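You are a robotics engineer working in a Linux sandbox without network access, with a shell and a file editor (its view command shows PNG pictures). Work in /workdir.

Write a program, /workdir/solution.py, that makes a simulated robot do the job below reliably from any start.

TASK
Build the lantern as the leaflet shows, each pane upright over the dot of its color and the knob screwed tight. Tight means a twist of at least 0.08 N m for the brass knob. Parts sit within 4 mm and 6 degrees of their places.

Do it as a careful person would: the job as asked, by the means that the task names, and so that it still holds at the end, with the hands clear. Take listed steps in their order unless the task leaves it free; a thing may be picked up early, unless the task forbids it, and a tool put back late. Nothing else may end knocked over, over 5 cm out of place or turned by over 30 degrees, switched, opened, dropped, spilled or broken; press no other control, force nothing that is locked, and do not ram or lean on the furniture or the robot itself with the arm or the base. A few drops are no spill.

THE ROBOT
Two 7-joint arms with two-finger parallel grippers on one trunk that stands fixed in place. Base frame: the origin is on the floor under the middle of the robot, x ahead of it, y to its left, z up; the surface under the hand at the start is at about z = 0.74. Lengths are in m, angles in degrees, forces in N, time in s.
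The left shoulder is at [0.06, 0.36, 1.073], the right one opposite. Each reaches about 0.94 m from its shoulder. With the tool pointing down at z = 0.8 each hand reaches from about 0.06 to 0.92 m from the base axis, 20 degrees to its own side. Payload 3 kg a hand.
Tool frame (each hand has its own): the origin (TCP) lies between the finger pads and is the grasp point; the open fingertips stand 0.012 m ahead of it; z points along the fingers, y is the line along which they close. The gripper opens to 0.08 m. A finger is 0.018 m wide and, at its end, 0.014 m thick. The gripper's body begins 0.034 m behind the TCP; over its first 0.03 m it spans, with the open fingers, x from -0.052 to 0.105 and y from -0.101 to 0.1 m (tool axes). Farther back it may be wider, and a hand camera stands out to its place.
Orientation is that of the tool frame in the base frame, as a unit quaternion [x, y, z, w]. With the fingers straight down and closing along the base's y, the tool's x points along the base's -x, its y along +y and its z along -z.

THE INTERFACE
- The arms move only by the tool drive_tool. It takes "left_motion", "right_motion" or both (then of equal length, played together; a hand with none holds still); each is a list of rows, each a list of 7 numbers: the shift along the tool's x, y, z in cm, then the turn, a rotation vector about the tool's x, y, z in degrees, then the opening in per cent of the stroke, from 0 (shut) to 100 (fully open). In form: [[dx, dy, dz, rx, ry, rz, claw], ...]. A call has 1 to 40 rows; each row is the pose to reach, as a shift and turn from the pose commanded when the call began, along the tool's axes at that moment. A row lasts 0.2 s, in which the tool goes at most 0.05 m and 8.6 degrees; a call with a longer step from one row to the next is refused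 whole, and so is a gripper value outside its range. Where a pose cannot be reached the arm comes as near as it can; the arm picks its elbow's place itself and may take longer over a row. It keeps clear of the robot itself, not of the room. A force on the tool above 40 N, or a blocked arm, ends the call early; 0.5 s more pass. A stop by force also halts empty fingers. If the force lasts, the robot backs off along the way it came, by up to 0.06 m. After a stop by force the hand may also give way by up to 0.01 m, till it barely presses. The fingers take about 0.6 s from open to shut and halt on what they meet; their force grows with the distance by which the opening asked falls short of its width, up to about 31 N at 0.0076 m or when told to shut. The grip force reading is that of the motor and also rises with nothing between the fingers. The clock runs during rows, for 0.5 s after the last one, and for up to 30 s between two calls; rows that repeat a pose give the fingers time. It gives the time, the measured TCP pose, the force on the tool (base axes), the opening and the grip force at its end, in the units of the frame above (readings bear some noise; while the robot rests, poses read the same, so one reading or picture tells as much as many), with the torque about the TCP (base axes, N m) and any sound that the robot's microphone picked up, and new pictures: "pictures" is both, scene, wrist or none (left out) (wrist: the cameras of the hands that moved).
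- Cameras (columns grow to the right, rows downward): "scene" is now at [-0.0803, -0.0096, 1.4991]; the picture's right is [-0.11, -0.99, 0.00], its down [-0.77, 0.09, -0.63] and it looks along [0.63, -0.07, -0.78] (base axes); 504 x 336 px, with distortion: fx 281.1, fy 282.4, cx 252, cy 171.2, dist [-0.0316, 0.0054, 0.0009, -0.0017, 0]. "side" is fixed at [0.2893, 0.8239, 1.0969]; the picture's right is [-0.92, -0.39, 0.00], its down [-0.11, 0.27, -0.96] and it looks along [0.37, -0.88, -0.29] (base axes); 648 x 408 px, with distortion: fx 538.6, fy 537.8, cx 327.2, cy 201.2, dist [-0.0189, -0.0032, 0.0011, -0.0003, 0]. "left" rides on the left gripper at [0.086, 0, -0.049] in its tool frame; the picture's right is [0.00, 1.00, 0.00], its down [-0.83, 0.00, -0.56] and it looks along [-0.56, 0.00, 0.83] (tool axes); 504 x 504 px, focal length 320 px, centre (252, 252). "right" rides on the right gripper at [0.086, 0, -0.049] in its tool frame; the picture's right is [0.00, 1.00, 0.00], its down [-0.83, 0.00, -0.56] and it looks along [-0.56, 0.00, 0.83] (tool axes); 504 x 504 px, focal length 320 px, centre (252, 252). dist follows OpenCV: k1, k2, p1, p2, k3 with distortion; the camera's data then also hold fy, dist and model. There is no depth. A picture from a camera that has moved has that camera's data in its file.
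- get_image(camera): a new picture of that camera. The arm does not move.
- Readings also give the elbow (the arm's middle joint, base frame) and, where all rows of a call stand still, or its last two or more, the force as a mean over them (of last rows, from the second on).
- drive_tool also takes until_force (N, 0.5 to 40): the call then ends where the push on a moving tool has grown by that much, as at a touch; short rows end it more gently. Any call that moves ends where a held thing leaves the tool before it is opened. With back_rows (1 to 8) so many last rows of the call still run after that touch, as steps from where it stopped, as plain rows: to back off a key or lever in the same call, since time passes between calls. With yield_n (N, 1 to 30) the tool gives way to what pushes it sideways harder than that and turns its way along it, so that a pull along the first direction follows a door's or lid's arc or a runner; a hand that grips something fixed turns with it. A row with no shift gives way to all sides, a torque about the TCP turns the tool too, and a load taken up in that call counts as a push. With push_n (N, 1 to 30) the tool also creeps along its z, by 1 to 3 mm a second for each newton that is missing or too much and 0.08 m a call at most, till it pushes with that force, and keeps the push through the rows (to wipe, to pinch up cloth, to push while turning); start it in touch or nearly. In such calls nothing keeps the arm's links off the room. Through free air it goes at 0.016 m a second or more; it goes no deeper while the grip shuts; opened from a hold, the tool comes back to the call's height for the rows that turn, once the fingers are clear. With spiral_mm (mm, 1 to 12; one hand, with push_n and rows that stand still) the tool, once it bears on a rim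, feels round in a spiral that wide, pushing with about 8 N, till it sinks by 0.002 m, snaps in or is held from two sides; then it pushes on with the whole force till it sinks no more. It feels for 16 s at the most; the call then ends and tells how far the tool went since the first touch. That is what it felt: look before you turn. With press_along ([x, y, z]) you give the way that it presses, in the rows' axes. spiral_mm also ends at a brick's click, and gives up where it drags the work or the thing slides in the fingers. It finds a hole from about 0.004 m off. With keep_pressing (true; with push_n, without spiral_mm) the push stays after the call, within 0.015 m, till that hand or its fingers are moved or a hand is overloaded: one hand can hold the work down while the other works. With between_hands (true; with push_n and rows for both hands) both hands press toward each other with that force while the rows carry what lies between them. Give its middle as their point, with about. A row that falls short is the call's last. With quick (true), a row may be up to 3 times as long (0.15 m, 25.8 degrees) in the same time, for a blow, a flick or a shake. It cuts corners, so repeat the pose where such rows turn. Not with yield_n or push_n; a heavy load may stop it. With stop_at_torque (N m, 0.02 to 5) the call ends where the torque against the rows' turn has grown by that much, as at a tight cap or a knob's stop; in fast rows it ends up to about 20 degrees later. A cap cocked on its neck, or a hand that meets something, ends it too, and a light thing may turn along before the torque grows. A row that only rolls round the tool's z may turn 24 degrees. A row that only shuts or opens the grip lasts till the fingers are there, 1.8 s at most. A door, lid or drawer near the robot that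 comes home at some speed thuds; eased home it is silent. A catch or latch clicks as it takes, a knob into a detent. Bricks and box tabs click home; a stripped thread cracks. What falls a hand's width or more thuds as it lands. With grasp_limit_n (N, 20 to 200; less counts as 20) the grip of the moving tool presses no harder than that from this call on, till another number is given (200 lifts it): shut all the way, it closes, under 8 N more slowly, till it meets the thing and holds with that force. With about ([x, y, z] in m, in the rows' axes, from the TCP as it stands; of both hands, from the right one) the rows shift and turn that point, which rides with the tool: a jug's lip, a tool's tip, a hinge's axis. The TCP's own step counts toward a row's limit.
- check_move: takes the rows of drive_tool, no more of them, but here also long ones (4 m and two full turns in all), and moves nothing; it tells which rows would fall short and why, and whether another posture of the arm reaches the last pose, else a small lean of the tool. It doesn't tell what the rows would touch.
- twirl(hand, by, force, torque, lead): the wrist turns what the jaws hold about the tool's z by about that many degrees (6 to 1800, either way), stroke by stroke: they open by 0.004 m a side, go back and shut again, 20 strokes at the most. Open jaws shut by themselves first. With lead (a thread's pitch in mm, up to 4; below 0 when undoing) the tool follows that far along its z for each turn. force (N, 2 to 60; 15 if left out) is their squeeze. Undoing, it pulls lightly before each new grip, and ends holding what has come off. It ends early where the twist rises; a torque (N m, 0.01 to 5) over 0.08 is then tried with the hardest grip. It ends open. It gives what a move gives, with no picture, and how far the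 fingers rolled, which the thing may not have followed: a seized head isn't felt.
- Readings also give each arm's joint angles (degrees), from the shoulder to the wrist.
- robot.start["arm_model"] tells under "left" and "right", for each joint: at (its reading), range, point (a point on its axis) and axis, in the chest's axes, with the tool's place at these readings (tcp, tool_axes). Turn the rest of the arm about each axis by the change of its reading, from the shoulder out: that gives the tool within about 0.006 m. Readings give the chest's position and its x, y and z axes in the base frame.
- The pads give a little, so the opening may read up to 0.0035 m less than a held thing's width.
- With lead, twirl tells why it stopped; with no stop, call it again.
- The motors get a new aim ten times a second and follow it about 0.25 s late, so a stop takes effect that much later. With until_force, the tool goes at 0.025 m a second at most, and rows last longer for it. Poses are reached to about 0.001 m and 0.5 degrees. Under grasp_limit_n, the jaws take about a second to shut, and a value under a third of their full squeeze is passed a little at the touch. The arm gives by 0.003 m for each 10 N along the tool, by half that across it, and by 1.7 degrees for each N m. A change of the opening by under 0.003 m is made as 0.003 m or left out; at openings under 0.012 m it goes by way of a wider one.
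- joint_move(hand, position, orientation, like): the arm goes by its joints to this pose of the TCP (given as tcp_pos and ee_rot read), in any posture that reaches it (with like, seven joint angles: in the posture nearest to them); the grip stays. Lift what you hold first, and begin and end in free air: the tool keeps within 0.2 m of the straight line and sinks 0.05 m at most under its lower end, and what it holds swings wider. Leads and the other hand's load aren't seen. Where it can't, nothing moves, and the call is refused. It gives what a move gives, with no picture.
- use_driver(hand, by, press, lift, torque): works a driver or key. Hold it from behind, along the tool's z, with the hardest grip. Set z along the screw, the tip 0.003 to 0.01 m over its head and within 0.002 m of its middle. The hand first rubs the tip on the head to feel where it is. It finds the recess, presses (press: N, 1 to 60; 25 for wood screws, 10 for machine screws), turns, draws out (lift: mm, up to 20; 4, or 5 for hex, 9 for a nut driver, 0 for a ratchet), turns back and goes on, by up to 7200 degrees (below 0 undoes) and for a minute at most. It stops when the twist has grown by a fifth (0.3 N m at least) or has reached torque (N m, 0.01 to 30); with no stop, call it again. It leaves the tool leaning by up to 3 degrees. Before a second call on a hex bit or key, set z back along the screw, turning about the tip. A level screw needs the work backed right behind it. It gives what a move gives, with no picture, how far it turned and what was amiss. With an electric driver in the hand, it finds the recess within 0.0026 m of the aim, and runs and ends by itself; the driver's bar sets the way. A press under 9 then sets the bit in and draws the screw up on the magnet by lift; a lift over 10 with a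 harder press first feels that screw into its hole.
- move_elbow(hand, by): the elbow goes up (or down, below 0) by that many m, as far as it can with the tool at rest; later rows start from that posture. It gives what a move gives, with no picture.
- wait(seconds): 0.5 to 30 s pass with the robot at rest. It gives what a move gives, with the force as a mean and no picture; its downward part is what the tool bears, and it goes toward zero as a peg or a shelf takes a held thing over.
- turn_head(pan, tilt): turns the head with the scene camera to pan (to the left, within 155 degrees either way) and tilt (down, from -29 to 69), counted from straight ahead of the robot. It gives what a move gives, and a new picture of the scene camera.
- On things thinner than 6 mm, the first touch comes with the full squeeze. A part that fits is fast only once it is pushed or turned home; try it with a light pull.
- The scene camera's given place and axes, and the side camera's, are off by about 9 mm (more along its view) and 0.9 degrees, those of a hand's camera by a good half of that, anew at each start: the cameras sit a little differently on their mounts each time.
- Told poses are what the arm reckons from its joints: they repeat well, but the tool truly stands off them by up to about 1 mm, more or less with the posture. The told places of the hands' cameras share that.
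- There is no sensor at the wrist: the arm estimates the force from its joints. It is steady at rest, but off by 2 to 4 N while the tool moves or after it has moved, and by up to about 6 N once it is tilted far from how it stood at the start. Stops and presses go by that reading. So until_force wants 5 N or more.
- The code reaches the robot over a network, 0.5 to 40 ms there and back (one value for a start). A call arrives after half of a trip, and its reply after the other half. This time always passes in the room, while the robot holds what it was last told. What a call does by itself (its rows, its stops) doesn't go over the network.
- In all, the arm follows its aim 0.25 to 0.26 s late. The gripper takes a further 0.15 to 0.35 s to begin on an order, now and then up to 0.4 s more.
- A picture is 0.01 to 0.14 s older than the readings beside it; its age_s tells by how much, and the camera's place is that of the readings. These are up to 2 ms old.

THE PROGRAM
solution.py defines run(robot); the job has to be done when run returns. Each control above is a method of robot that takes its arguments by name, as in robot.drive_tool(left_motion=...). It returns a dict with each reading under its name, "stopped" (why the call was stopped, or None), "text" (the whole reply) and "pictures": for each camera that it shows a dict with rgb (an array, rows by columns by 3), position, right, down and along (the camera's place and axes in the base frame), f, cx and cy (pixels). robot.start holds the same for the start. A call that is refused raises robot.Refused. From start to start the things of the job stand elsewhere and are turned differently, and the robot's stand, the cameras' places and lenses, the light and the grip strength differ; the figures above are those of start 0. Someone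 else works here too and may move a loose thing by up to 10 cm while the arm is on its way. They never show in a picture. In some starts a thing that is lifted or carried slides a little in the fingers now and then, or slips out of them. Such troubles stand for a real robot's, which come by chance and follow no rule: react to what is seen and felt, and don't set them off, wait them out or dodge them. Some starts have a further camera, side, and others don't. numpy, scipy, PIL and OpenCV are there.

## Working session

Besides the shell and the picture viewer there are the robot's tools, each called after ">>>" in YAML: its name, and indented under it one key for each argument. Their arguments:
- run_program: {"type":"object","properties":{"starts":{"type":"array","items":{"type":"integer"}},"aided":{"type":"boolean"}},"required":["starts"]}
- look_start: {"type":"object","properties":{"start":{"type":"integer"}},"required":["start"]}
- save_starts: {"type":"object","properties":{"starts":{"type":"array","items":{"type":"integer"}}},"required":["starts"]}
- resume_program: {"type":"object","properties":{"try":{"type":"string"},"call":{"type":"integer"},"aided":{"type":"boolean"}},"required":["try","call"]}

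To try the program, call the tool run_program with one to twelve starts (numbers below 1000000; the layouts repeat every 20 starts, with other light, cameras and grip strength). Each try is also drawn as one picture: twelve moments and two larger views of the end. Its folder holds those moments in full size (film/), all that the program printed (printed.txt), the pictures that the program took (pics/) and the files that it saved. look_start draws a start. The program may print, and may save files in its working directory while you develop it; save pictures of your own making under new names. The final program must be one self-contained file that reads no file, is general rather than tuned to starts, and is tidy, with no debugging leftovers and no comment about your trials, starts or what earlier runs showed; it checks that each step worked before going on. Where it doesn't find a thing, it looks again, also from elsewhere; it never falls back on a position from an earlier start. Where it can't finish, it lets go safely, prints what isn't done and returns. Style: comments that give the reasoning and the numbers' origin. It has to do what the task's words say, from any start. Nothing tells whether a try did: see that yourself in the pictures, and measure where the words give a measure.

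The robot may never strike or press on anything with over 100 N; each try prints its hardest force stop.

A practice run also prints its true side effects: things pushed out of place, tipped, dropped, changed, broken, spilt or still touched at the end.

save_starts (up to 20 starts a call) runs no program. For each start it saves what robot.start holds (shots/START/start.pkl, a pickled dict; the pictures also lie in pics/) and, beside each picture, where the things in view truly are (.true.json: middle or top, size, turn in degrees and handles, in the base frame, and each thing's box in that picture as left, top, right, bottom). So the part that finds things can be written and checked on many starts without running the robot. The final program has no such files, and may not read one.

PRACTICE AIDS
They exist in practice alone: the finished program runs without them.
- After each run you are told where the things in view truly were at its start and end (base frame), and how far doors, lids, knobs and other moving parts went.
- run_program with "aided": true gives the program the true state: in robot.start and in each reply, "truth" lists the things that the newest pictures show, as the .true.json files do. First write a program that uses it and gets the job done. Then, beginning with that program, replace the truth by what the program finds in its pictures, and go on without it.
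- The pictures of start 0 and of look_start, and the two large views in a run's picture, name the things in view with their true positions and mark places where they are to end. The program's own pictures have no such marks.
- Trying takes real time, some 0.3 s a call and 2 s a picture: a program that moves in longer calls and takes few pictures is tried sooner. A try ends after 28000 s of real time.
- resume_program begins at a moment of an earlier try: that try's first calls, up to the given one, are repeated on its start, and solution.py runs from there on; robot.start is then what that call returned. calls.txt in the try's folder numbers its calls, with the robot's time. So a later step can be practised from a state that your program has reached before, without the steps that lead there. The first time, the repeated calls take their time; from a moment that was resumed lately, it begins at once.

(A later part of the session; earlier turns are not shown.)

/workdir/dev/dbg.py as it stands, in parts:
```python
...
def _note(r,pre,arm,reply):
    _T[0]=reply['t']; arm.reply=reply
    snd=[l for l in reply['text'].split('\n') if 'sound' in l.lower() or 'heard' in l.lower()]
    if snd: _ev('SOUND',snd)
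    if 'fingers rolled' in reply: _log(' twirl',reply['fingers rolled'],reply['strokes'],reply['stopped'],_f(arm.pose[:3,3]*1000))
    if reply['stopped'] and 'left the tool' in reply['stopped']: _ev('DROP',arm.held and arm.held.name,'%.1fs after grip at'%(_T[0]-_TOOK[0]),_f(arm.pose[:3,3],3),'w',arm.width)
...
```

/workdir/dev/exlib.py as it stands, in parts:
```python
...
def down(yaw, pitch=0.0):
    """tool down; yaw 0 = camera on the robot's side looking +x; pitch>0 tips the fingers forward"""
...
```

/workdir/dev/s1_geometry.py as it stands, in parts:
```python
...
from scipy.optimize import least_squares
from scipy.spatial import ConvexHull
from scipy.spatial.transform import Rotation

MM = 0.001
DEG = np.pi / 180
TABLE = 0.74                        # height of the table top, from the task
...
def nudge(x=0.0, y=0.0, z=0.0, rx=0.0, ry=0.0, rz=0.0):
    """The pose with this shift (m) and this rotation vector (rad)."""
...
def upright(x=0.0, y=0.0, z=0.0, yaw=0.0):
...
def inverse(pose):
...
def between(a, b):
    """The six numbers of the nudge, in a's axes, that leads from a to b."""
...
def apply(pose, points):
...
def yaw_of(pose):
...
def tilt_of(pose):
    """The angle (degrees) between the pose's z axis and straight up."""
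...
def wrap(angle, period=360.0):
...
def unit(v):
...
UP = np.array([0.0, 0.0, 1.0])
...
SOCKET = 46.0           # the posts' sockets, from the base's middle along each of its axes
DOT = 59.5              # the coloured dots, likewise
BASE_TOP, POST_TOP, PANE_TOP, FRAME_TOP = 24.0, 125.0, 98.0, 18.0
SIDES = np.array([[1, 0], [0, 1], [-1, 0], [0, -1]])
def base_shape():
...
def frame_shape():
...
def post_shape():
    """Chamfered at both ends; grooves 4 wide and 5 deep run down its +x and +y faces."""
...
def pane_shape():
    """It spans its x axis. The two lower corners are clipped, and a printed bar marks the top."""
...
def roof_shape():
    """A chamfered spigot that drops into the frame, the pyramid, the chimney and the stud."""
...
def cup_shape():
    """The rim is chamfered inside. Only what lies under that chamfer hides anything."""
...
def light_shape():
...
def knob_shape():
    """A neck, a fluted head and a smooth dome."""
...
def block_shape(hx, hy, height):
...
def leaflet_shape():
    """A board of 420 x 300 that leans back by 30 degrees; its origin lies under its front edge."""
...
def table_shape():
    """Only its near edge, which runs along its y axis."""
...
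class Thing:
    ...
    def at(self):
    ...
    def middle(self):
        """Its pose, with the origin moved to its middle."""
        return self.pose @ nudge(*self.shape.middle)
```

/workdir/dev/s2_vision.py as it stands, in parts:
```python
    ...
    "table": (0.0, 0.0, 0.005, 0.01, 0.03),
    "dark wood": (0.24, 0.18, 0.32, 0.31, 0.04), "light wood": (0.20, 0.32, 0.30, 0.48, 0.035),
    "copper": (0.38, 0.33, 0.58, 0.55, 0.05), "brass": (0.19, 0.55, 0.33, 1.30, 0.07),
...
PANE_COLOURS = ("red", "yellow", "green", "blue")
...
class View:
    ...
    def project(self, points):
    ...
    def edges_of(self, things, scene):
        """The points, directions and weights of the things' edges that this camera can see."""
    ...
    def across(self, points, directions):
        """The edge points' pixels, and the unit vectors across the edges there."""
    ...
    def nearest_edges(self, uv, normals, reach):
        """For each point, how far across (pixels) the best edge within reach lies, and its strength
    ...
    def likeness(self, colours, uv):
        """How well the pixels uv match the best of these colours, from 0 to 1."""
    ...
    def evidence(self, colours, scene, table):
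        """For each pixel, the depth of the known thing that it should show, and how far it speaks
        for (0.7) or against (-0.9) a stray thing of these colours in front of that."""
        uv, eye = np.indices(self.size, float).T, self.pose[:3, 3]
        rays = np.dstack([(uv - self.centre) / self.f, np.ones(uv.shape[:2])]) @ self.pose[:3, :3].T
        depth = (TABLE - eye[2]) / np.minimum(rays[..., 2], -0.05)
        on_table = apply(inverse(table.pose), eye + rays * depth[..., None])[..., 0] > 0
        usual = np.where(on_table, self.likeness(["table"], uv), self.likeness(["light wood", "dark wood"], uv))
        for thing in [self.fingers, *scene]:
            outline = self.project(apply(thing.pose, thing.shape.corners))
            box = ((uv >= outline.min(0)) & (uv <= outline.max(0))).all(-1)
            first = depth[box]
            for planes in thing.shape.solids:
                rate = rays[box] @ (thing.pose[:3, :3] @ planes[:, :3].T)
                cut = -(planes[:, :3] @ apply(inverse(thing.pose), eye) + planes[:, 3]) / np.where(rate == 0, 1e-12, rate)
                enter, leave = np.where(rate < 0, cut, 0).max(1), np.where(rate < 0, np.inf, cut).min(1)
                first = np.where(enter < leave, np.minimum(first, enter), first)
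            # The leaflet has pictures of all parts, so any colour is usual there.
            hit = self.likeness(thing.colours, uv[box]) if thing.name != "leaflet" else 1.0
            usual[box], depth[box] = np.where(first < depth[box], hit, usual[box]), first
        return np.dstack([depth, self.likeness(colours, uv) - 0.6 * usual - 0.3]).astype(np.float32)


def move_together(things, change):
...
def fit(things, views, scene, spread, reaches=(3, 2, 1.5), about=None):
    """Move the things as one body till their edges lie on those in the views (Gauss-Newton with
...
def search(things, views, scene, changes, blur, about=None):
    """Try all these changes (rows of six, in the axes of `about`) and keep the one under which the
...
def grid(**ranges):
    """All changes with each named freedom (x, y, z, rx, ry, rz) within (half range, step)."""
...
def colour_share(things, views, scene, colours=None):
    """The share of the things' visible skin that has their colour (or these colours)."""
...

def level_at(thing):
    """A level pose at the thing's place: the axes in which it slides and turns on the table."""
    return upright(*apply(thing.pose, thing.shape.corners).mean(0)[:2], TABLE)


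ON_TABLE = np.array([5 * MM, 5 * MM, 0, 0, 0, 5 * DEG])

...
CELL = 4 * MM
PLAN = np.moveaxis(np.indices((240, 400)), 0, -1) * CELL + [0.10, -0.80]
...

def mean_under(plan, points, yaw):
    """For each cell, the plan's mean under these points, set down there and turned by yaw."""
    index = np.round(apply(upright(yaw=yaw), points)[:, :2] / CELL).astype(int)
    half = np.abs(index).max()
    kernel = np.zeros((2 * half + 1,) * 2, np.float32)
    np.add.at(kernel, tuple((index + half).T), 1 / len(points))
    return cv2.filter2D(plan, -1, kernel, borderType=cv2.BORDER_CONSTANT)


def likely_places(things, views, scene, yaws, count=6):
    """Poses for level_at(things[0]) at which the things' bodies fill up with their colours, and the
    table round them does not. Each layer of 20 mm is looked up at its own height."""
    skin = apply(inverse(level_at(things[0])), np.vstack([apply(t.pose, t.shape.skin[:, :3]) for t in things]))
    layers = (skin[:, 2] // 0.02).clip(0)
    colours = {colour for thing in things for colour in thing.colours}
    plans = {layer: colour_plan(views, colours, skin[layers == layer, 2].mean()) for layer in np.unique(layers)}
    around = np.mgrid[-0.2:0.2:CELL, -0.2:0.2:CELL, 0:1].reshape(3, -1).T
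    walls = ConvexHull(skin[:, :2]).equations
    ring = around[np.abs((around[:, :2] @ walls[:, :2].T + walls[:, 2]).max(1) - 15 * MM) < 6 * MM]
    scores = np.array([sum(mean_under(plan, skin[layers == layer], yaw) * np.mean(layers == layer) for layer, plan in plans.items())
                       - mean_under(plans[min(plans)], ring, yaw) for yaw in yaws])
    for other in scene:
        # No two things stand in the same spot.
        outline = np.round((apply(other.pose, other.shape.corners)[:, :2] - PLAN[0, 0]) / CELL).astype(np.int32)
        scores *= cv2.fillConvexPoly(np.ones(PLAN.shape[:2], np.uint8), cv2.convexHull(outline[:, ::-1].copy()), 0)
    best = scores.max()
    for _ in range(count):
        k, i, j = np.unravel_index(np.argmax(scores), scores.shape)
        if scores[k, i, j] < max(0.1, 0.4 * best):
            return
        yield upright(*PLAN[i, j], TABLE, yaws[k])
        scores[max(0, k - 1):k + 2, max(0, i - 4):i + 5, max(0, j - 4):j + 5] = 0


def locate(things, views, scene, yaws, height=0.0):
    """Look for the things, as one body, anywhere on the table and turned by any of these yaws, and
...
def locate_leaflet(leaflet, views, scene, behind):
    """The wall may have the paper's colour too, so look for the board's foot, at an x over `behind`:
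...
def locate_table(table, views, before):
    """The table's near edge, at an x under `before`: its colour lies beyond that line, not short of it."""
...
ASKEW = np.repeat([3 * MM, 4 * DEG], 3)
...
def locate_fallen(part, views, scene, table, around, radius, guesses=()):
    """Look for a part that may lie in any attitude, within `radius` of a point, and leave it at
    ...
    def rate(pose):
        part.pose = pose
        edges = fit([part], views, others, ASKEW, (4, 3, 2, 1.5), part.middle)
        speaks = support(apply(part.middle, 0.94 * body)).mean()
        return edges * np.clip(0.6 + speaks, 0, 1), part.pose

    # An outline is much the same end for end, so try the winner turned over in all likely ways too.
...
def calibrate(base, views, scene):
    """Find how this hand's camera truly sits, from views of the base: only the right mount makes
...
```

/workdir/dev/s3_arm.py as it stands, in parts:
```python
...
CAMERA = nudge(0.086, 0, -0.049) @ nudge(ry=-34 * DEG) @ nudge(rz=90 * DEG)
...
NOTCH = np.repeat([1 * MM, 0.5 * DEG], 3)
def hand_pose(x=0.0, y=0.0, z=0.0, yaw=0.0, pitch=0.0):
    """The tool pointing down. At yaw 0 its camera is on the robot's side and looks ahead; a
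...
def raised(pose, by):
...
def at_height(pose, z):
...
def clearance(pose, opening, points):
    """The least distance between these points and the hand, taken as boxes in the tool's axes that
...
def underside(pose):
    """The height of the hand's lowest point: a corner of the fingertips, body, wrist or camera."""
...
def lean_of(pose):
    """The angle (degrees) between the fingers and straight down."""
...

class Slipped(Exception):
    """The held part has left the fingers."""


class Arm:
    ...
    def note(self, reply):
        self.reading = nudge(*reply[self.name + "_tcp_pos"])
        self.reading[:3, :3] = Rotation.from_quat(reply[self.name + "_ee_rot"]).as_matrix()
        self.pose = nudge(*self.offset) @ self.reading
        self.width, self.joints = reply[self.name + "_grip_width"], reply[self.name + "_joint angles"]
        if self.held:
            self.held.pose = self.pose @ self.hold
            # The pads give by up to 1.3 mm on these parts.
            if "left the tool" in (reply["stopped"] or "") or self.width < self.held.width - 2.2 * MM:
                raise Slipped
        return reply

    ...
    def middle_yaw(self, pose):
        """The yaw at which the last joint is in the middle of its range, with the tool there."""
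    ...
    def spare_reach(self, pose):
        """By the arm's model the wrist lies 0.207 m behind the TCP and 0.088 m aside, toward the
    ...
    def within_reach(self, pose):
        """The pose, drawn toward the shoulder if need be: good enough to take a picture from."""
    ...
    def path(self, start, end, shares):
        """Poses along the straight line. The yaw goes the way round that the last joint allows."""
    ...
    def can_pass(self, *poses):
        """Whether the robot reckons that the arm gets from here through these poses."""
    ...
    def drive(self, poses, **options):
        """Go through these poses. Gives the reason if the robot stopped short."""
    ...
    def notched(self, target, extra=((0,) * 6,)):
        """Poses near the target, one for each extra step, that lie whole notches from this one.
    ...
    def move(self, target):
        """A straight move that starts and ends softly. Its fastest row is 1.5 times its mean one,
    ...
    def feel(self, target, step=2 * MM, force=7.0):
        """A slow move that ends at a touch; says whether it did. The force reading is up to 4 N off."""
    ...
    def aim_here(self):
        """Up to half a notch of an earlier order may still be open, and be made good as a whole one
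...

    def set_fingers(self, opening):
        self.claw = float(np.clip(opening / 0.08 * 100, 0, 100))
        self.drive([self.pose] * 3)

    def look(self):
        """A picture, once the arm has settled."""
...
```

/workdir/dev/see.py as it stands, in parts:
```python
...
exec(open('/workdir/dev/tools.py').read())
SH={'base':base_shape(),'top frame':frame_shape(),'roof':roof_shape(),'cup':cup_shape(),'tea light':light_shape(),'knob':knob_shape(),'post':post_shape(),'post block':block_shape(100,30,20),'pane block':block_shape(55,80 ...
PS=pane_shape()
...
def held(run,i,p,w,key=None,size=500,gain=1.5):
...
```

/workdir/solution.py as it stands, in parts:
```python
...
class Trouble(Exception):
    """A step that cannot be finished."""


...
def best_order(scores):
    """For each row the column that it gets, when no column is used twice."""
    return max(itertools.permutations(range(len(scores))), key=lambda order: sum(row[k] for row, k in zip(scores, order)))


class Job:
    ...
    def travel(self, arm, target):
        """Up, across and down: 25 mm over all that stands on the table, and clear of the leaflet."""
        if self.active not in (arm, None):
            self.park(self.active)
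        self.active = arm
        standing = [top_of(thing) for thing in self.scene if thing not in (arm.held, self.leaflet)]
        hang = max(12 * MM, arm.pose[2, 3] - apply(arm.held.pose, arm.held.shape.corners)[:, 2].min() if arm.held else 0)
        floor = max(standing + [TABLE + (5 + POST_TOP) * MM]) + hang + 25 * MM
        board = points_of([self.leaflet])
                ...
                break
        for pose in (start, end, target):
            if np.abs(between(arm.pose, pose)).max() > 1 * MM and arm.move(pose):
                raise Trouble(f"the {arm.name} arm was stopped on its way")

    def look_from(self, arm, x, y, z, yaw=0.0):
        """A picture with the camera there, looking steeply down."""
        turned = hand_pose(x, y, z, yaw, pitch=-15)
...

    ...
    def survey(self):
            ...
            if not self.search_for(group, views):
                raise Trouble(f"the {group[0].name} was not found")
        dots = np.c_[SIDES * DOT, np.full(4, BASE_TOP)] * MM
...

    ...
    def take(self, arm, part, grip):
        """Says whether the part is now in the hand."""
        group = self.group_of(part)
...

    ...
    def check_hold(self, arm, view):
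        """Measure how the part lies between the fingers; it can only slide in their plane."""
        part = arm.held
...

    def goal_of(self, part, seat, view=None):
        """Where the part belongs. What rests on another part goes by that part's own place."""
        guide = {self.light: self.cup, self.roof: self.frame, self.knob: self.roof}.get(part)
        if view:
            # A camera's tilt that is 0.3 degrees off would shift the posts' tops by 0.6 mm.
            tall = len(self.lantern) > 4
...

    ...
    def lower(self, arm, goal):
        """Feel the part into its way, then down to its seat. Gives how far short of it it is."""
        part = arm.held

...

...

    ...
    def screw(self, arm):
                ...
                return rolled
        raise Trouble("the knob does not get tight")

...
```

```bash
cd /workdir; python - <<'E'
import re
p='dev/s1_geometry.py'; s=open(p).read()
s=s.replace("from scipy.spatial import ConvexHull\n","from scipy.spatial import ConvexHull, KDTree\n")
s=s.replace('''        return self.pose @ nudge(*self.shape.middle)
''','''        return self.pose @ nudge(*self.shape.middle)

    @property
    def corners(self):
        return apply(self.pose, self.shape.corners)

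    @property
    def top(self):
        return self.corners[:, 2].max()

    @property
    def level(self):
        """A level pose under its middle: the axes in which it slides and turns on the table."""
        return upright(*self.middle[:2, 3], TABLE)

    def contains(self, point):
        local = apply(inverse(self.pose), point)
        return any((planes[:, :3] @ local + planes[:, 3] < 0).all() for planes in self.shape.solids)


def points_of(things):
    return np.vstack([apply(thing.pose, thing.shape.points) for thing in things])
''')
open(p,'w').write(s)

p='dev/s2_vision.py'; s=open(p).read()
s=s.replace('''def level_at(thing):
    """A level pose at the thing's place: the axes in which it slides and turns on the table."""
    return upright(*apply(thing.pose, thing.shape.corners).mean(0)[:2], TABLE)


''','')
s=s.replace("level_at(things[0])","things[0].level")
s=s.replace("self.project(apply(thing.pose, thing.shape.corners))","self.project(thing.corners)")
s=s.replace('''    for other in scene:
        # No two things stand in the same spot.
        outline = np.round((apply(other.pose, other.shape.corners)[:, :2] - PLAN[0, 0]) / CELL).astype(np.int32)
        scores *= cv2.fillConvexPoly(np.ones(PLAN.shape[:2], np.uint8), cv2.convexHull(outline[:, ::-1].copy()), 0)
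''','''    scores *= 1 - footprints(scene)     # no two things stand in the same spot
''')
s=s.replace('''def mean_under(plan''','''def footprints(things):
    """The plan with 1 wherever one of these things stands."""
    plan = np.zeros(PLAN.shape[:2], np.float32)
    for thing in things:
        outline = np.round((thing.corners[:, :2] - PLAN[0, 0]) / CELL).astype(np.int32)
        cv2.fillConvexPoly(plan, cv2.convexHull(outline[:, ::-1].copy()), 1)
    return plan


def mean_under(plan''')
s=s.replace('''        return edges * np.clip(0.6 + speaks, 0, 1), part.pose
''','''        sunk = any(other.contains(part.middle[:3, 3]) for other in others)
        return edges * np.clip(0.6 + speaks, 0, 1) * (not sunk), part.pose
''')
open(p,'w').write(s)

p='dev/s3_arm.py'; s=open(p).read()
s=s.replace('''class Slipped(Exception):''','''class Routes:
    """The ways in which a part can be slid over the table from where it lies, in steps of 8 mm or
    10 degrees. A step costs far more where the part would scrape along another thing, and somewhat
    more near tall things, where the hand has little room."""

    def __init__(self, part, others, edge):
        self.origin = part.level
        body = apply(inverse(self.origin), points_of([part]))
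        taken = cv2.dilate(footprints(others), np.ones((5, 5)))
        tall = cv2.GaussianBlur(footprints([thing for thing in others if thing.top > TABLE + 0.04]), (0, 0), 0.05 / CELL)
        toll = np.array([1 + 500 * mean_under(taken, body, yaw).clip(0) + 40 * tall for yaw in range(0, 360, 10)])
        toll[:, PLAN[..., 0] < edge + 14 * MM] = 1e4
        toll, self.cost = toll[:, ::2, ::2], np.full(toll[:, ::2, ::2].shape, np.inf, np.float32)
        self.cost[self.cell(self.origin)] = 0
        for _ in range(140):
            for axis, way in itertools.product(range(3), (1, -1)):
                np.minimum(self.cost, np.roll(self.cost, way, axis) + toll, out=self.cost)

    def cell(self, level):
        return (round(yaw_of(level) / 10) % 36, *np.round((level[:2, 3] - PLAN[0, 0]) / (2 * CELL)).astype(int))

    def toward(self, goal, steps):
        """The part's level pose after so many steps of the cheapest way to this one."""
        cells = [self.cell(goal)]
        while self.cost[cells[-1]] > 0:
            around = (cells[-1] + np.vstack([np.eye(3), -np.eye(3)]).astype(int)) % self.cost.shape
            cells.append(tuple(around[np.argmin(self.cost[tuple(around.T)])]))
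        if len(cells) <= steps + 1:
            return goal
        turn, i, j = cells[-1 - steps]
        return upright(*PLAN[2 * i, 2 * j], TABLE, 10 * turn)


class Slipped(Exception):''')
s=s.replace('''            if "left the tool" in (reply["stopped"] or "") or self.width < self.held.width - 2.2 * MM:
                raise Slipped''','''            if "left the tool" in (reply["stopped"] or "") or self.width < self.held.width - 2.2 * MM:
                raise Slipped''')
s=s.replace('''    def set_fingers(self, opening):''','''    def is_at(self, pose):
        return (np.abs(between(pose, self.pose)) < 4 * NOTCH).all()

    def set_fingers(self, opening):''')
open(p,'w').write(s)
E
cat > dev/s4_job.py <<'E'


# ----------------------------------------------------------------------------------------------
# The parts and the table they lie on
# ----------------------------------------------------------------------------------------------

# Heights of the parts' undersides over the table in the finished lantern (mm). The knob is set
# on its stud at the first height, and screwed down to the second.
CUP_Z, LIGHT_Z, POST_Z, FRAME_Z, ROOF_Z, KNOB_Z, TIGHT_KNOB_Z = 18.0, 22.0, 6.5, 123.0, 133.0, 191.2, 186.0
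QUARTERS, HALVES, ALL_ROUND = range(0, 360, 90), (0, 180), range(0, 360, 15)
FOUND = 0.25        # the least quality at which a thing counts as seen
MOST_LEAN = 57.0    # beyond this angle the gripper's body would meet the table before its fingers do
BENCH = np.mgrid[0.06:0.17:0.008, -0.6:0.6:0.008, TABLE:TABLE:1j].reshape(3, -1).T   # the top of the robot's own stand


class Trouble(Exception):
    """A step that cannot be finished."""


class Part(Thing):
    """A thing to set in; all sizes in mm. The fingers close on `width`, at a height of `grip` and
    `aside` of its middle. It may be turned by any of `turns`, and it can first touch `entry` over
    its seat. A hand that leans by one of `pitches` reaches farther.
    If it has fallen over, it can also be gripped from any side at one of its `cores` (x, z), and be
    set down with one of the directions in `rests` pointing up."""

    def __init__(self, name, shape, colours, width, grip, turns, entry, cores, aside=0.0, pitches=(0,), rests=(UP,), pose=None):
        super().__init__(name, shape, colours, pose)
        self.width, self.opening, self.entry = width * MM, (width + 16) * MM, entry * MM
        self.turns, self.rests, self.is_round = turns, rests, turns is ALL_ROUND
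        self.cores = [np.array([x, side, z]) * MM for x, z in cores for side in {aside, -aside}]
        self.grips = [upright(yaw=yaw) @ hand_pose(0, side * MM, grip * MM, pitch=pitch)
                      for pitch in pitches for yaw in turns for side in {aside, -aside}]
        self.fallen = False     # it has left the fingers unguided, so it may lie in any attitude
        self.seat = None        # its pose in the base's axes, once it is in

    def odd_grips(self):
        """All ways to grip it as it lies, each raised till the fingertips clear the table."""
        grips, points = [], self.shape.points
        for core, yaw, pitch in itertools.product(self.cores, self.turns, range(-180, 180, 15)):
            pose = self.pose @ upright(yaw=yaw) @ hand_pose(*core, pitch=pitch)
            if lean_of(pose) < MOST_LEAN:
                lift = max(0.0, TABLE + 1.5 * MM - underside(pose))
                grip = inverse(self.pose) @ raised(pose, lift)
                if lift < 8 * MM and clearance(grip, self.opening, points) > 2 * MM:
                    grips.append(grip)
        return grips

    def attitude(self, grip):
        """The pose on z = 0, as near to one of its rests as a hand with this grip can bring it while
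        it leans by 50 degrees at most; and by how many degrees that falls short."""
        back = -grip[:3, 2]
        up = max(self.rests, key=lambda rest: rest @ back)
        short = max(0.0, np.arccos(np.clip(up @ back, -1, 1)) - 50 * DEG)
        up = Rotation.from_rotvec(unit(np.cross(up, back)) * short).apply(up)
        pose = nudge(0, 0, 0, *Rotation.align_vectors([UP], [up])[0].as_rotvec())
        return raised(pose, -apply(pose, self.shape.corners)[:, 2].min()), short / DEG


def best_order(scores):
    """For each row the column that it gets, when no column is used twice."""
    return max(itertools.permutations(range(len(scores))), key=lambda order: sum(row[k] for row, k in zip(scores, order)))


class Workplace:
    """Knows where all things are, and moves the hands about over them to keep that up to date."""

    def __init__(self, robot):
        self.robot = robot
        self.arms = self.left, self.right = Arm(robot, "left"), Arm(robot, "right")
        self.base = Thing("base", base_shape(), ["dark wood"])
        self.leaflet = Thing("leaflet", leaflet_shape(), ["paper"])
        self.cup = Part("cup", cup_shape(), ["brass"], 46, 21, ALL_ROUND, BASE_TOP - CUP_Z, [(0, 3), (0, 17)])
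        self.light = Part("tea light", light_shape(), ["white"], 38, 32, ALL_ROUND, CUP_Z + 20 - LIGHT_Z, [(0, 10), (0, 18)])
        self.frame = Part("top frame", frame_shape(), ["dark wood"], 31, 16, QUARTERS, POST_Z + POST_TOP - FRAME_Z, [(0, 16)], aside=48.5)
        self.roof = Part("roof", roof_shape(), ["copper"], 30, 51, QUARTERS, 8, [(0, 51)])
        self.knob = Part("knob", knob_shape(), ["brass"], 26, 22, ALL_ROUND, 5, [(0, 20)])
        # Posts and panes stand in blocks, 5 mm over the table. A post is the same at both ends.
        self.posts = [Part("post", post_shape(), ["light wood"], 18, 113, QUARTERS, BASE_TOP - POST_Z, [(0, z) for z in (12, 37, 62, 88, 113)],
                           pitches=(0, 12, 24, -12), rests=(UP, -UP), pose=upright(x * MM, 0, TABLE + 5 * MM)) for x in (-75, -25, 25, 75)]
        self.panes = [Part("pane", pane_shape(), PANE_COLOURS, 3, 92, HALVES, POST_Z + POST_TOP - BASE_TOP,
                           list(itertools.product((-31, 0, 31), (10, 49, 88))), pitches=(0, -12), rests=(np.eye(3)[1], -np.eye(3)[1]),
                           pose=upright(0, y * MM, TABLE + 5 * MM)) for y in (-60, -20, 20, 60)]
        # A group is what moves as one body when it is pushed about; its first thing is on the table.
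        self.lantern = [self.base]
        self.post_group = [Thing("post block", block_shape(100, 30, 20), ["light wood"]), *self.posts]
        self.pane_group = [Thing("pane block", block_shape(55, 80, 18), ["light wood"]), *self.panes]
        self.groups = [self.lantern, self.post_group, self.pane_group,
                       [self.frame], [self.roof], [self.cup], [self.light], [self.knob]]
        self.scene = []         # the things whose places are known
        self.table = None       # its near edge, looked for only when it is needed
        self.dots = {}          # for each colour, the side of the base that bears its dot
        self.active = None      # the arm that is out over the table

    def others(self, part):
        return [thing for thing in self.scene if thing is not part]

    def group_of(self, thing):
        """The thing's group; a part that belongs to none is a group by itself."""
        return next((group for group in self.groups if thing in group), [thing])

    # ---- Getting about

    def park(self, arm):
        self.travel(arm, hand_pose(0.42, 0.42 * arm.side, 1.12))
        self.active = None

    def make_way(self, arm):
        if self.active not in (arm, None):
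            self.park(self.active)

    def arm_for(self, y):
        """The arm to look with: the one that is at work, unless the place is well on the other side."""
        if self.active and (self.active.held or y * self.active.side > -0.12):
            return self.active
        return self.left if y > 0 else self.right

    def travel(self, arm, target):
        """Up, across and down: 25 mm over all that stands on the table, and clear of the leaflet."""
        self.make_way(arm)
        self.active = arm
        standing = [thing.top for thing in self.others(arm.held) if thing is not self.leaflet]
        load = apply(arm.hold, arm.held.shape.corners) if arm.held else np.zeros((1, 3))
        hang = max(pose[2, 3] - min(underside(pose), apply(pose, load)[:, 2].min())
                   for pose in arm.path(arm.pose, target, np.linspace(0, 1, 7)))
        floor = max(standing + [TABLE + (5 + POST_TOP) * MM]) + hang + 25 * MM
        board = points_of([self.leaflet])
        for z in np.arange(floor, 1.1, 0.01) if floor < 1.1 else [floor]:
            start, end = (at_height(pose, max(pose[2, 3], z)) for pose in (arm.pose, target))
            if self.leaflet not in self.scene or all(clearance(pose, 0.08, board) > 15 * MM
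                                                     for pose in arm.path(start, end, np.linspace(0, 1, 20))):
                break
        for pose in (start, end, target):
            if np.abs(between(arm.pose, pose)).max() > 1 * MM and arm.move(pose):
                raise Trouble(f"the {arm.name} arm was stopped on its way")

    def look_with(self, arm, pose):
        """A picture with the tool there, or as near to there as is safe."""
        pose = arm.within_reach(pose)
        while self.scene and pose[2, 3] < 1.1 and clearance(pose, 0.08, points_of(self.scene)) < 20 * MM:
            pose = arm.within_reach(raised(pose, 15 * MM))
        self.travel(arm, pose)
        return arm.look()

    def look_from(self, arm, x, y, z):
        """A picture with the camera there, looking steeply down."""
        return self.look_with(arm, hand_pose(x, y, z, pitch=-15) @ nudge(*-CAMERA[:3, 3]))

    def look_at(self, arm, point, distance, yaw, pitch=-15):
        return self.look_with(arm, hand_pose(*point, yaw, pitch) @ nudge(*-apply(CAMERA, [0, 0, distance])))

    def look_around(self, x, y):
        """Pictures of that part of the table, from more and more sides, as long as more are wanted."""
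        for dx, dy in ((-0.2, 0), (-0.1, 0.16), (-0.1, -0.16), (0.03, 0), (-0.28, -0.25), (0, -0.3), (0, 0.3), (-0.28, 0.25)):
            yield self.look_from(self.arm_for(y + dy), np.clip(x + dx, 0.26, 0.66), np.clip(y + dy, -0.6, 0.6), 1.14)

    # ---- Finding things

    def search_for(self, group, views, height=0.0):
        """Try to find the group standing on the table in these views. It is taken to have turned as
        little as its symmetry allows."""
        half = 90 if group in (self.post_group, self.pane_group) else 45
        yaws = [0] if group[0] in (self.cup, self.light, self.knob) else range(-half, half, 10)
        if locate(group, views, self.scene, yaws, height) < FOUND:
            return False
        self.scene += [thing for thing in group if thing not in self.scene]
        return True

    def find(self, group, x, y):
        """Look for the group round that place."""
        views = []
        for view in self.look_around(x, y):
            views.append(view)
            if self.search_for(group, views[-4:]):
                return True
        return False

    def find_again(self, group):
        """Somebody has moved the group, or something has knocked it over."""
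        first = group[0]
        if getattr(first, "fallen", False) or not self.find(group, *first.at[:2]):
            if not isinstance(first, Part):
                raise Trouble(f"the {first.name} was not found again")
            self.find_fallen(first)

    def calibrate_camera(self, arm):
        """Find the base, which stands about the table's middle, and calibrate the arm's camera on
        it. Gives the wide view and the close ones."""
        for x, y in ((0.46, 0.06), (0.36, -0.1), (0.36, 0.2), (0.56, 0.0)):
            view = self.look_from(arm, x, y * arm.side, 1.2)
            if not self.search_for(self.lantern, [view], 10 * MM):
                continue
            if self.leaflet not in self.scene:
                locate_leaflet(self.leaflet, [view], self.scene, self.base.at[0])
                self.scene.append(self.leaflet)
            top = self.base.at + BASE_TOP * MM * UP
            close = [self.look_at(arm, top + [0, aside, 0], 0.26, yaw * arm.side, pitch)
                     for aside, yaw, pitch in ((0.07, 0, -15), (-0.07, 0, -15), (0, 50, 0), (0, -80, 0))]
            if calibrate(self.base, close, []) < 3 * MM:
                return view, close
        raise Trouble(f"the {arm.name} camera does not find the base")

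    def survey(self):
        """Look the table over, find all things, and read the colours of dots and panes."""
        views = []
        for arm in self.arms:
            arm.move(at_height(arm.pose, 1.12))
            views.append(self.look_from(arm, 0.38, 0.31 * arm.side, 1.2))
            self.park(arm)
        for arm in reversed(self.arms):
            view, close = self.calibrate_camera(arm)
            views.append(view)
        locate_leaflet(self.leaflet, views, self.scene, self.base.at[0])
        for group in self.groups[1:]:
            if not (self.search_for(group, views) or any(self.find(group, 0.6, y) for y in (0.25, -0.25))):
                raise Trouble(f"the {group[0].name} was not found")
        dots = np.c_[SIDES * DOT, np.full(4, BASE_TOP)] * MM
        scores = [sum(view.likeness([colour], view.project(apply(self.base.pose, dots))) for view in close) for colour in PANE_COLOURS]
        self.dots = dict(zip(PANE_COLOURS, best_order(scores)))
        scores = [[colour_share([pane], views, self.scene, [colour]) for colour in PANE_COLOURS] for pane in self.panes]
        for pane, k in zip(self.panes, best_order(scores)):
            pane.colours, pane.name = [PANE_COLOURS[k]], PANE_COLOURS[k] + " pane"

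    def track(self, group, views):
        """Bring a group's pose up to date from close views. Says whether it is still there. Where it
        is, over half of its edges show, though glare may leave little of its colour."""
        first, turns = group[0], group[0] not in (self.cup, self.light, self.knob)
        best, pose = 0.0, first.pose
        start = upright(*first.at[:2], TABLE, yaw_of(first.pose))
        for far in (1, 4):
            move_together(group, start @ inverse(first.pose))
            slide = 6 * MM * far, 1.5 * MM * far ** 0.5
            search(group, views, self.scene, grid(x=slide, y=slide, rz=(2 * DEG * turns * far, DEG * far ** 0.5)), 1.5, first.level)
            quality = fit(group, views, self.scene, [3 * MM, 3 * MM, 1 * MM, 0, 0, 3 * DEG * turns], about=first.level)
            quality *= 0.4 + 0.6 * colour_share(group, views, self.scene)
            if quality > (0.2 if far == 1 else max(0.35, best + 0.15)):
                best, pose = quality, first.pose
            if best > 0.5:
                break
        move_together(group, pose @ inverse(first.pose))
        return best > 0

    def turn_post(self, post, views):
        """Turn the post's model till its grooves lie where the views show them. Says whether they did not."""
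        stood, scores = post.pose, []
        for yaw in QUARTERS:
            post.pose, score = stood @ upright(yaw=yaw), 0.0
            for view in views:
                points, directions, weights = view.edges_of([post], self.scene)
                offset, strength = view.nearest_edges(*view.across(points, directions), 1.5)
                score += weights @ (strength * (np.abs(offset) < 1.2) - 0.4)
            scores.append(score)
        post.pose = stood @ upright(yaw=QUARTERS[np.argmax(scores)])
        return np.argmax(scores) > 0

    def table_edge(self):
        """The x of the table's near edge."""
        if self.table is None:
            arm, table = self.arm_for(0), Thing("table", table_shape())
            views = [self.look_from(arm, 0.25, y * arm.side, 1.14) for y in (0.15, 0)]
            if locate_table(table, views, self.base.at[0] - 0.05) < FOUND:
                raise Trouble("the table's edge was not found")
            self.table = table
        return self.table.at[0]

    def examine(self, part, guesses=()):
        """Measure from three sides how a fallen part lies, and whether it has pushed its neighbours.
        Says whether it is near where it was believed to be."""
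        middle = part.middle[:3, 3]
        arm = self.arm_for(middle[1])
        views = [self.look_at(arm, middle, 0.24, arm.middle_yaw(part.pose) + turn) for turn in (-110, 0, 110)]
        for group in self.groups:
            if group and part not in group and np.linalg.norm(points_of(group) - middle, axis=1).min() < 0.08:
                self.track(group, views)
        if locate_fallen(part, views, self.scene, self.table, middle, 0.05, [part.pose, *guesses]) < 0.35:
            return False
        if part in (*self.posts, self.frame) and tilt_of(part.pose) > 90:
            part.pose = part.middle @ nudge(ry=np.pi) @ nudge(*-part.shape.middle)
        if part in self.posts:
            self.turn_post(part, views)
        if part.is_round:
            part.pose = part.pose @ nudge(rz=np.arctan2(part.pose[2, 1], part.pose[2, 0]))      # with its y axis level
        return True

    def find_fallen(self, part, guesses=()):
        """Look for a part that has fallen from where it was last known to be."""
        around, views = part.middle[:3, 3], []
        self.group_of(part).remove(part)
        part.fallen = True
        self.table_edge()
        for view in self.look_around(*around[:2]):
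            views.append(view)
            if len(views) in (4, 8):
                quality = locate_fallen(part, views, self.scene, self.table, around, 0.06 * len(views), guesses)
                if quality > 0.1 and self.examine(part, guesses):
                    return
        raise Trouble(f"the {part.name} fell and was not found again")


# ----------------------------------------------------------------------------------------------
# The job
# ----------------------------------------------------------------------------------------------

class Job(Workplace):
    def __init__(self, robot):
        super().__init__(robot)
        self.setbacks = []      # (arm, tool pose) where something did not work

    # ---- Planning

    def room(self, arm, pose, opening, points, carried):
        """How good it is to have the tool at this pose: mainly the room (m, up to 15 mm) that is left to
        these points and to the arm's limits. The arm must reach there at the height `carried` too, and
        keep 15 degrees off its last joint's end. The hand's model is some 2 mm too large."""
        reach, lean = min(arm.spare_reach(pose), arm.spare_reach(at_height(pose, carried))), lean_of(pose)
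        roll = abs(arm.roll(pose)) + 0.5 * max(0.0, lean - 25)
        least = min(reach, (149 - roll) * MM, 15 * MM)
        if least < 0 or lean > MOST_LEAN:
            return -np.inf
        least = min(least, clearance(pose, opening, points))
        least -= 6 * MM * sum(by is arm and (np.abs(between(pose, where)) < [15 * MM] * 3 + [20 * DEG] * 3).all() for by, where in self.setbacks)
        # Where the room is the same, an upright hand near its shoulder with a straight wrist is best.
        return least - 0.25 * MM * lean + 0.02 * min(reach, 0.1) - 0.01 * MM * roll if least > -2 * MM else -np.inf

    def carrying_height(self, part):
        return max(thing.top for thing in self.others(part) if thing is not self.leaflet) + 25 * MM + part.grips[0][2, 3]

    def seat_chooser(self, part, seats):
        """A function that gives, for an arm and a grip, the room at the best of these seats, and that seat."""
        points = points_of([thing for thing in self.others(part) if thing in self.posts or thing not in self.lantern])
        carried = self.carrying_height(part)

        def choose(arm, grip):
            return best_of((self.room(arm, self.base.pose @ seat @ grip, part.opening, points, carried), seat) for seat in seats)
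        return choose

    def open_spot(self, part, arm):
        """The place near the part, and in easy reach, that has the most table round it."""
        spots = np.mgrid[self.table_edge() + 0.09:0.68:0.02, -0.44:0.45:0.02].reshape(2, -1).T
        free = KDTree(points_of(self.others(part))[:, :2]).query(spots)[0].clip(max=0.13)
        stretch = np.abs(np.linalg.norm(spots - arm.shoulder[:2], axis=1) - 0.47).clip(0.1)
        return spots[np.argmax(free - stretch - 0.1 * np.linalg.norm(spots - part.at[:2], axis=1))]

    def rest_chooser(self, part):
        """Likewise for setting the part down on the table; the nearer to its rest, the better."""
        points, carried = points_of(self.others(part)), self.carrying_height(part)
        spots = {arm: self.open_spot(part, arm) for arm in self.arms}

        def choose(arm, grip):
            attitude, short = part.attitude(grip)
            places = [upright(*spots[arm], TABLE, yaw) @ attitude for yaw in range(0, 360, 30)]
            return best_of((self.room(arm, place @ grip, part.opening, points, carried) - 0.6 * MM * short, place)
                           for place in places if underside(place @ grip) > TABLE + 1 * MM)
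        return choose

    def plan(self, part, grips, choose):
        """The arm, the grip and the chosen goal that leave the most room both where the part is taken
        and where it is put. Gives that room first."""
        points, carried = points_of(self.others(part)), self.carrying_height(part)
        offers = [(self.room(arm, part.pose @ grip, part.opening, points, carried), arm, grip)
                  for arm, grip in itertools.product(self.arms, grips) if underside(part.pose @ grip) > TABLE + 1 * MM]
        best = (-np.inf, None, None, None)
        for taking, arm, grip in sorted(offers, key=lambda offer: -offer[0]):
            if taking <= best[0]:
                break
            putting, goal = choose(arm, grip)
            best = best_of([best, (min(taking, putting), arm, grip, goal)])
        return best

    def can_reach(self, arm, *poses):
        """The joints' limits are well understood for an upright hand; for a leaning one, ask the robot."""
        if max(map(lean_of, poses)) < 19:
            return True
        self.make_way(arm)
        if arm.can_pass(*[step for pose in poses for step in (at_height(pose, 0.95), pose, at_height(pose, 0.95))]):
            return True
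        self.setbacks += [(arm, pose) for pose in poses] * 3
        return False

    # ---- Taking a part

    def still_there(self, part, view):
        group = self.group_of(part)
        if part.fallen:
            return fit([part], [view], self.scene, ASKEW / 4, about=part.middle) > 0.3
        if not self.track(group, [view]):
            return False
        if len(group) > 1:
            fit([part], [view], self.scene, [0.5 * MM, 0.5 * MM, 0, DEG, DEG, 2 * DEG])
        return True

    def approach(self, arm, part, grip, opening):
        """Come along the tool's axis to 6 mm short of the part, looking twice on the way. Says whether
        all is as it was planned for."""
        arm.set_fingers(opening)
        clear = (12 + 6) * MM - apply(inverse(grip), part.shape.corners)[:, 2].min()
        self.travel(arm, part.pose @ grip @ nudge(z=-max(0.09, clear + 0.04)))
        for back in (clear + 0.02, clear):
            view = arm.look()
            if not self.still_there(part, view):
                self.find_again(self.group_of(part))
                return False
            if part in self.posts and not part.fallen and self.turn_post(part, [view]):
                return False
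            arm.move(part.pose @ grip @ nudge(z=-back))
        if not arm.is_at(part.pose @ grip @ nudge(z=-clear)):
            self.setbacks.append((arm, part.pose @ grip))
            return False
        return True

    def grasp(self, arm, part):
        """Shut the fingers. Says whether they have the part."""
        arm.set_fingers(0)
        if abs(arm.width - part.width) > 2 * MM:
            return False
        arm.held, arm.hold = part, inverse(arm.pose) @ part.pose
        self.group_of(part).remove(part)
        return True

    def release(self, arm, opening):
        arm.held = None
        arm.set_fingers(opening)
        arm.move(arm.pose @ nudge(z=-0.06))

    def take(self, arm, part, grip):
        """Says whether the part is now in the hand."""
        if not self.approach(arm, part, grip, part.opening):
            return False
        if not arm.feel(part.pose @ grip, 4 * MM) and self.grasp(arm, part):
            return True
        self.setbacks.append((arm, part.pose @ grip))
        self.release(arm, part.opening)
        if part.fallen:
            self.review(part)
        return False

    def review(self, part):
        """Look how a part lies that was touched, or let go of unguided."""
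        self.table_edge()
        part.fallen = True
        if not self.examine(part):
            self.find_fallen(part)

    # ---- Putting a fallen part right

    def set_down(self, arm):
        """Set the held part on the open table, as near to upright as the grip allows."""
        part = arm.held
        room, place = self.rest_chooser(part)(arm, inverse(arm.hold))
        if room == -np.inf:
            place = upright(*self.open_spot(part, arm), TABLE - part.corners[:, 2].min()) @ nudge(*-part.at * [1, 1, 0]) @ part.pose
        self.travel(arm, raised(place, 0.03) @ inverse(arm.hold))
        self.check_hold(arm, arm.look())
        arm.move(raised(place, 8 * MM) @ inverse(arm.hold))
        arm.feel(raised(arm.pose, -0.03), 1 * MM)
        self.release(arm, part.opening)

    def hook_plan(self, pane, foot, seats):
        """How to hook a pane that lies flat with its top over the table's edge. `foot` is a level pose
        at its lower edge, with x pointing away from its top. Gives the arm, the tool's pose and the
        opening, or None."""
        points, choose = np.vstack([points_of(self.others(pane)), BENCH]), self.seat_chooser(pane, seats)
        arms = sorted(self.arms, key=lambda arm: arm is not self.active)
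        for lean, arm, yaw in itertools.product(np.array([32, 26, 20]) * DEG, arms, (90, -90)):
            # The edge comes to lie 6 mm behind the TCP: deeper, it would wedge behind the pad. There
            # are 2 mm between it and the lower pad, and between the pane's face and the upper fingertip.
            opening = (12 + 6) * MM / np.tan(lean) + 3 * MM / np.sin(lean) + 4 * MM
            pose = foot @ nudge(-PANE_TOP * MM) @ nudge(ry=-lean) @ hand_pose(opening / 2 - 2 * MM, 0, -6 * MM, yaw)
            standing = foot @ hand_pose(z=0.092, yaw=yaw)
            if (all(self.room(arm, tool, opening, points, 1.0) > -np.inf for tool in (pose, standing))
                    and any(choose(arm, grip)[0] > -np.inf for grip in pane.grips) and self.can_reach(arm, pose)):
                return arm, pose, opening
        return None

    def hook(self, pane, seats):
        """A flat pane is wider than the gripper opens. But where it overhangs the table, leaning fingers
        can pinch its edge, and it swings into line with them as they rise. It is then stood on the
        table for a proper grip. Gives the arm and the seat, or None."""
        foot = upright(*pane.at[:2], TABLE + 1.5 * MM, np.arctan2(-pane.pose[1, 2], -pane.pose[0, 2]) / DEG)
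        overhang = self.table_edge() - apply(foot, [-PANE_TOP * MM, 0, 0])[0]
        ready = pane.top < TABLE + 7 * MM and abs(yaw_of(foot)) < 12 and 22 * MM < overhang < 38 * MM
        plan = ready and self.hook_plan(pane, foot, seats)
        if not plan:
            return self.drag(pane, seats)
        arm, pose, opening = plan
        arm.set_fingers(opening)
        self.travel(arm, pose @ nudge(z=-0.035))
        if self.still_there(pane, arm.look()) and not arm.feel(pose):
            arm.set_fingers(0)
            yaw = yaw_of(inverse(foot) @ pose @ nudge(rx=np.pi)) + 180
            standing = foot @ upright(z=-1.5 * MM, yaw=90 * np.sign(wrap(yaw)))
            arm.move(foot @ nudge(ry=-lean_of(pose) * DEG) @ inverse(foot) @ standing @ hand_pose(z=0.092))
            if abs(arm.width - pane.width) < 2 * MM:
                pane.pose = standing
                choose = self.seat_chooser(pane, seats)
                _, seat, grip = best_of((*choose(arm, grip), grip) for grip in pane.grips if grip[1, 1] > 0)
                arm.move(raised(standing @ hand_pose(z=0.092), 0.018))
                arm.feel(raised(arm.pose, -0.03), 1 * MM)
                arm.set_fingers(12 * MM)
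                arm.move(standing @ grip)
                if self.grasp(arm, pane):
                    return arm, seat
        self.setbacks.append((arm, pose))
        self.release(arm, opening)
        return self.review(pane)

    def drag(self, part, seats):
        """One stroke of sliding a part that cannot be gripped where it lies: a pane toward the table's
        edge, anything else toward open table. The pads hold on it far better than the table does."""
        others, edge, middle = self.others(part), self.table_edge(), part.middle[:3, 3]
        routes = Routes(part, others, edge)
        if part in self.panes:
            turn = np.arctan2(part.pose[1, 2], -part.pose[0, 2]) / DEG
            goals = sorted((upright(edge + 20 * MM, y, TABLE, turn) for y in np.arange(-0.44, 0.45, 0.04)), key=lambda goal: routes.cost[routes.cell(goal)])
            goal = next((goal for goal in goals if self.hook_plan(part, upright(*goal[:2, 3] + [0.049, 0], TABLE + 1.5 * MM), seats)), None)
            if goal is None:
                raise Trouble(f"the {part.name} lies flat, and there is no place at the table's edge to take it up")
        else:
            goal = upright(*self.open_spot(part, self.arm_for(middle[1])), TABLE)
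        # Only fingers that stand wide apart can turn it; shut ones need less room.
        wide = 46 * MM * (part in self.panes and part.top < TABLE + 7 * MM)
        spots = [apply(part.middle, part.shape.middle[2] * np.array([0.6 * x * (part in self.panes), 0, 0.7 * z]))
                 for x, z in itertools.product((-1, 0, 1), repeat=2)]
        points, offers = points_of(others), []
        for spot, opening, steps in [(middle, wide, 6)] + [(spot, 0.0, 3) for spot in spots if spot[0] > edge + 0.01]:
            change = routes.toward(goal, steps) @ inverse(part.level)
            for arm, yaw in itertools.product(self.arms, ALL_ROUND):
                start = hand_pose(*spot + 12 * MM * UP, yaw)
                room = min(self.room(arm, pose, opening, points, 0.95) for pose in (start, change @ start))
                offers.append((min(room, 6 * MM) + 0.1 * room + 2 * MM * steps - 0.1 * np.linalg.norm(spot - middle), arm, start, opening, change))
        room, arm, start, opening, change = best_of(offers)
        if room == -np.inf:
            raise Trouble(f"no hand can get at the {part.name}")
        grip = inverse(part.pose) @ start
        if not self.approach(arm, part, grip, opening):
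            return
        # Pressing 2 mm deep gives some 5 N, and pads that slid off would still not rub on the table.
        if arm.feel(raised(part.pose @ grip, -6 * MM), 1 * MM):
            stroke = arm.path(arm.pose, change @ arm.pose, np.linspace(-0.1, 1, 30).clip(0))
            arm.drive([raised(pose, -2 * MM) for pose in stroke], until_force=18)
            part.pose = change @ part.pose
        arm.move(raised(arm.pose, 0.05))
        self.review(part)

    # ---- Setting a part in

    def check_hold(self, arm, view):
        """Measure how the part lies between the fingers; it can only slide in their plane."""
        part = arm.held
        turns = not part.is_round
        spread = [1.5 * MM, 1 * MM, 1 * MM, 0.5 * DEG, 1.5 * DEG, DEG * turns]
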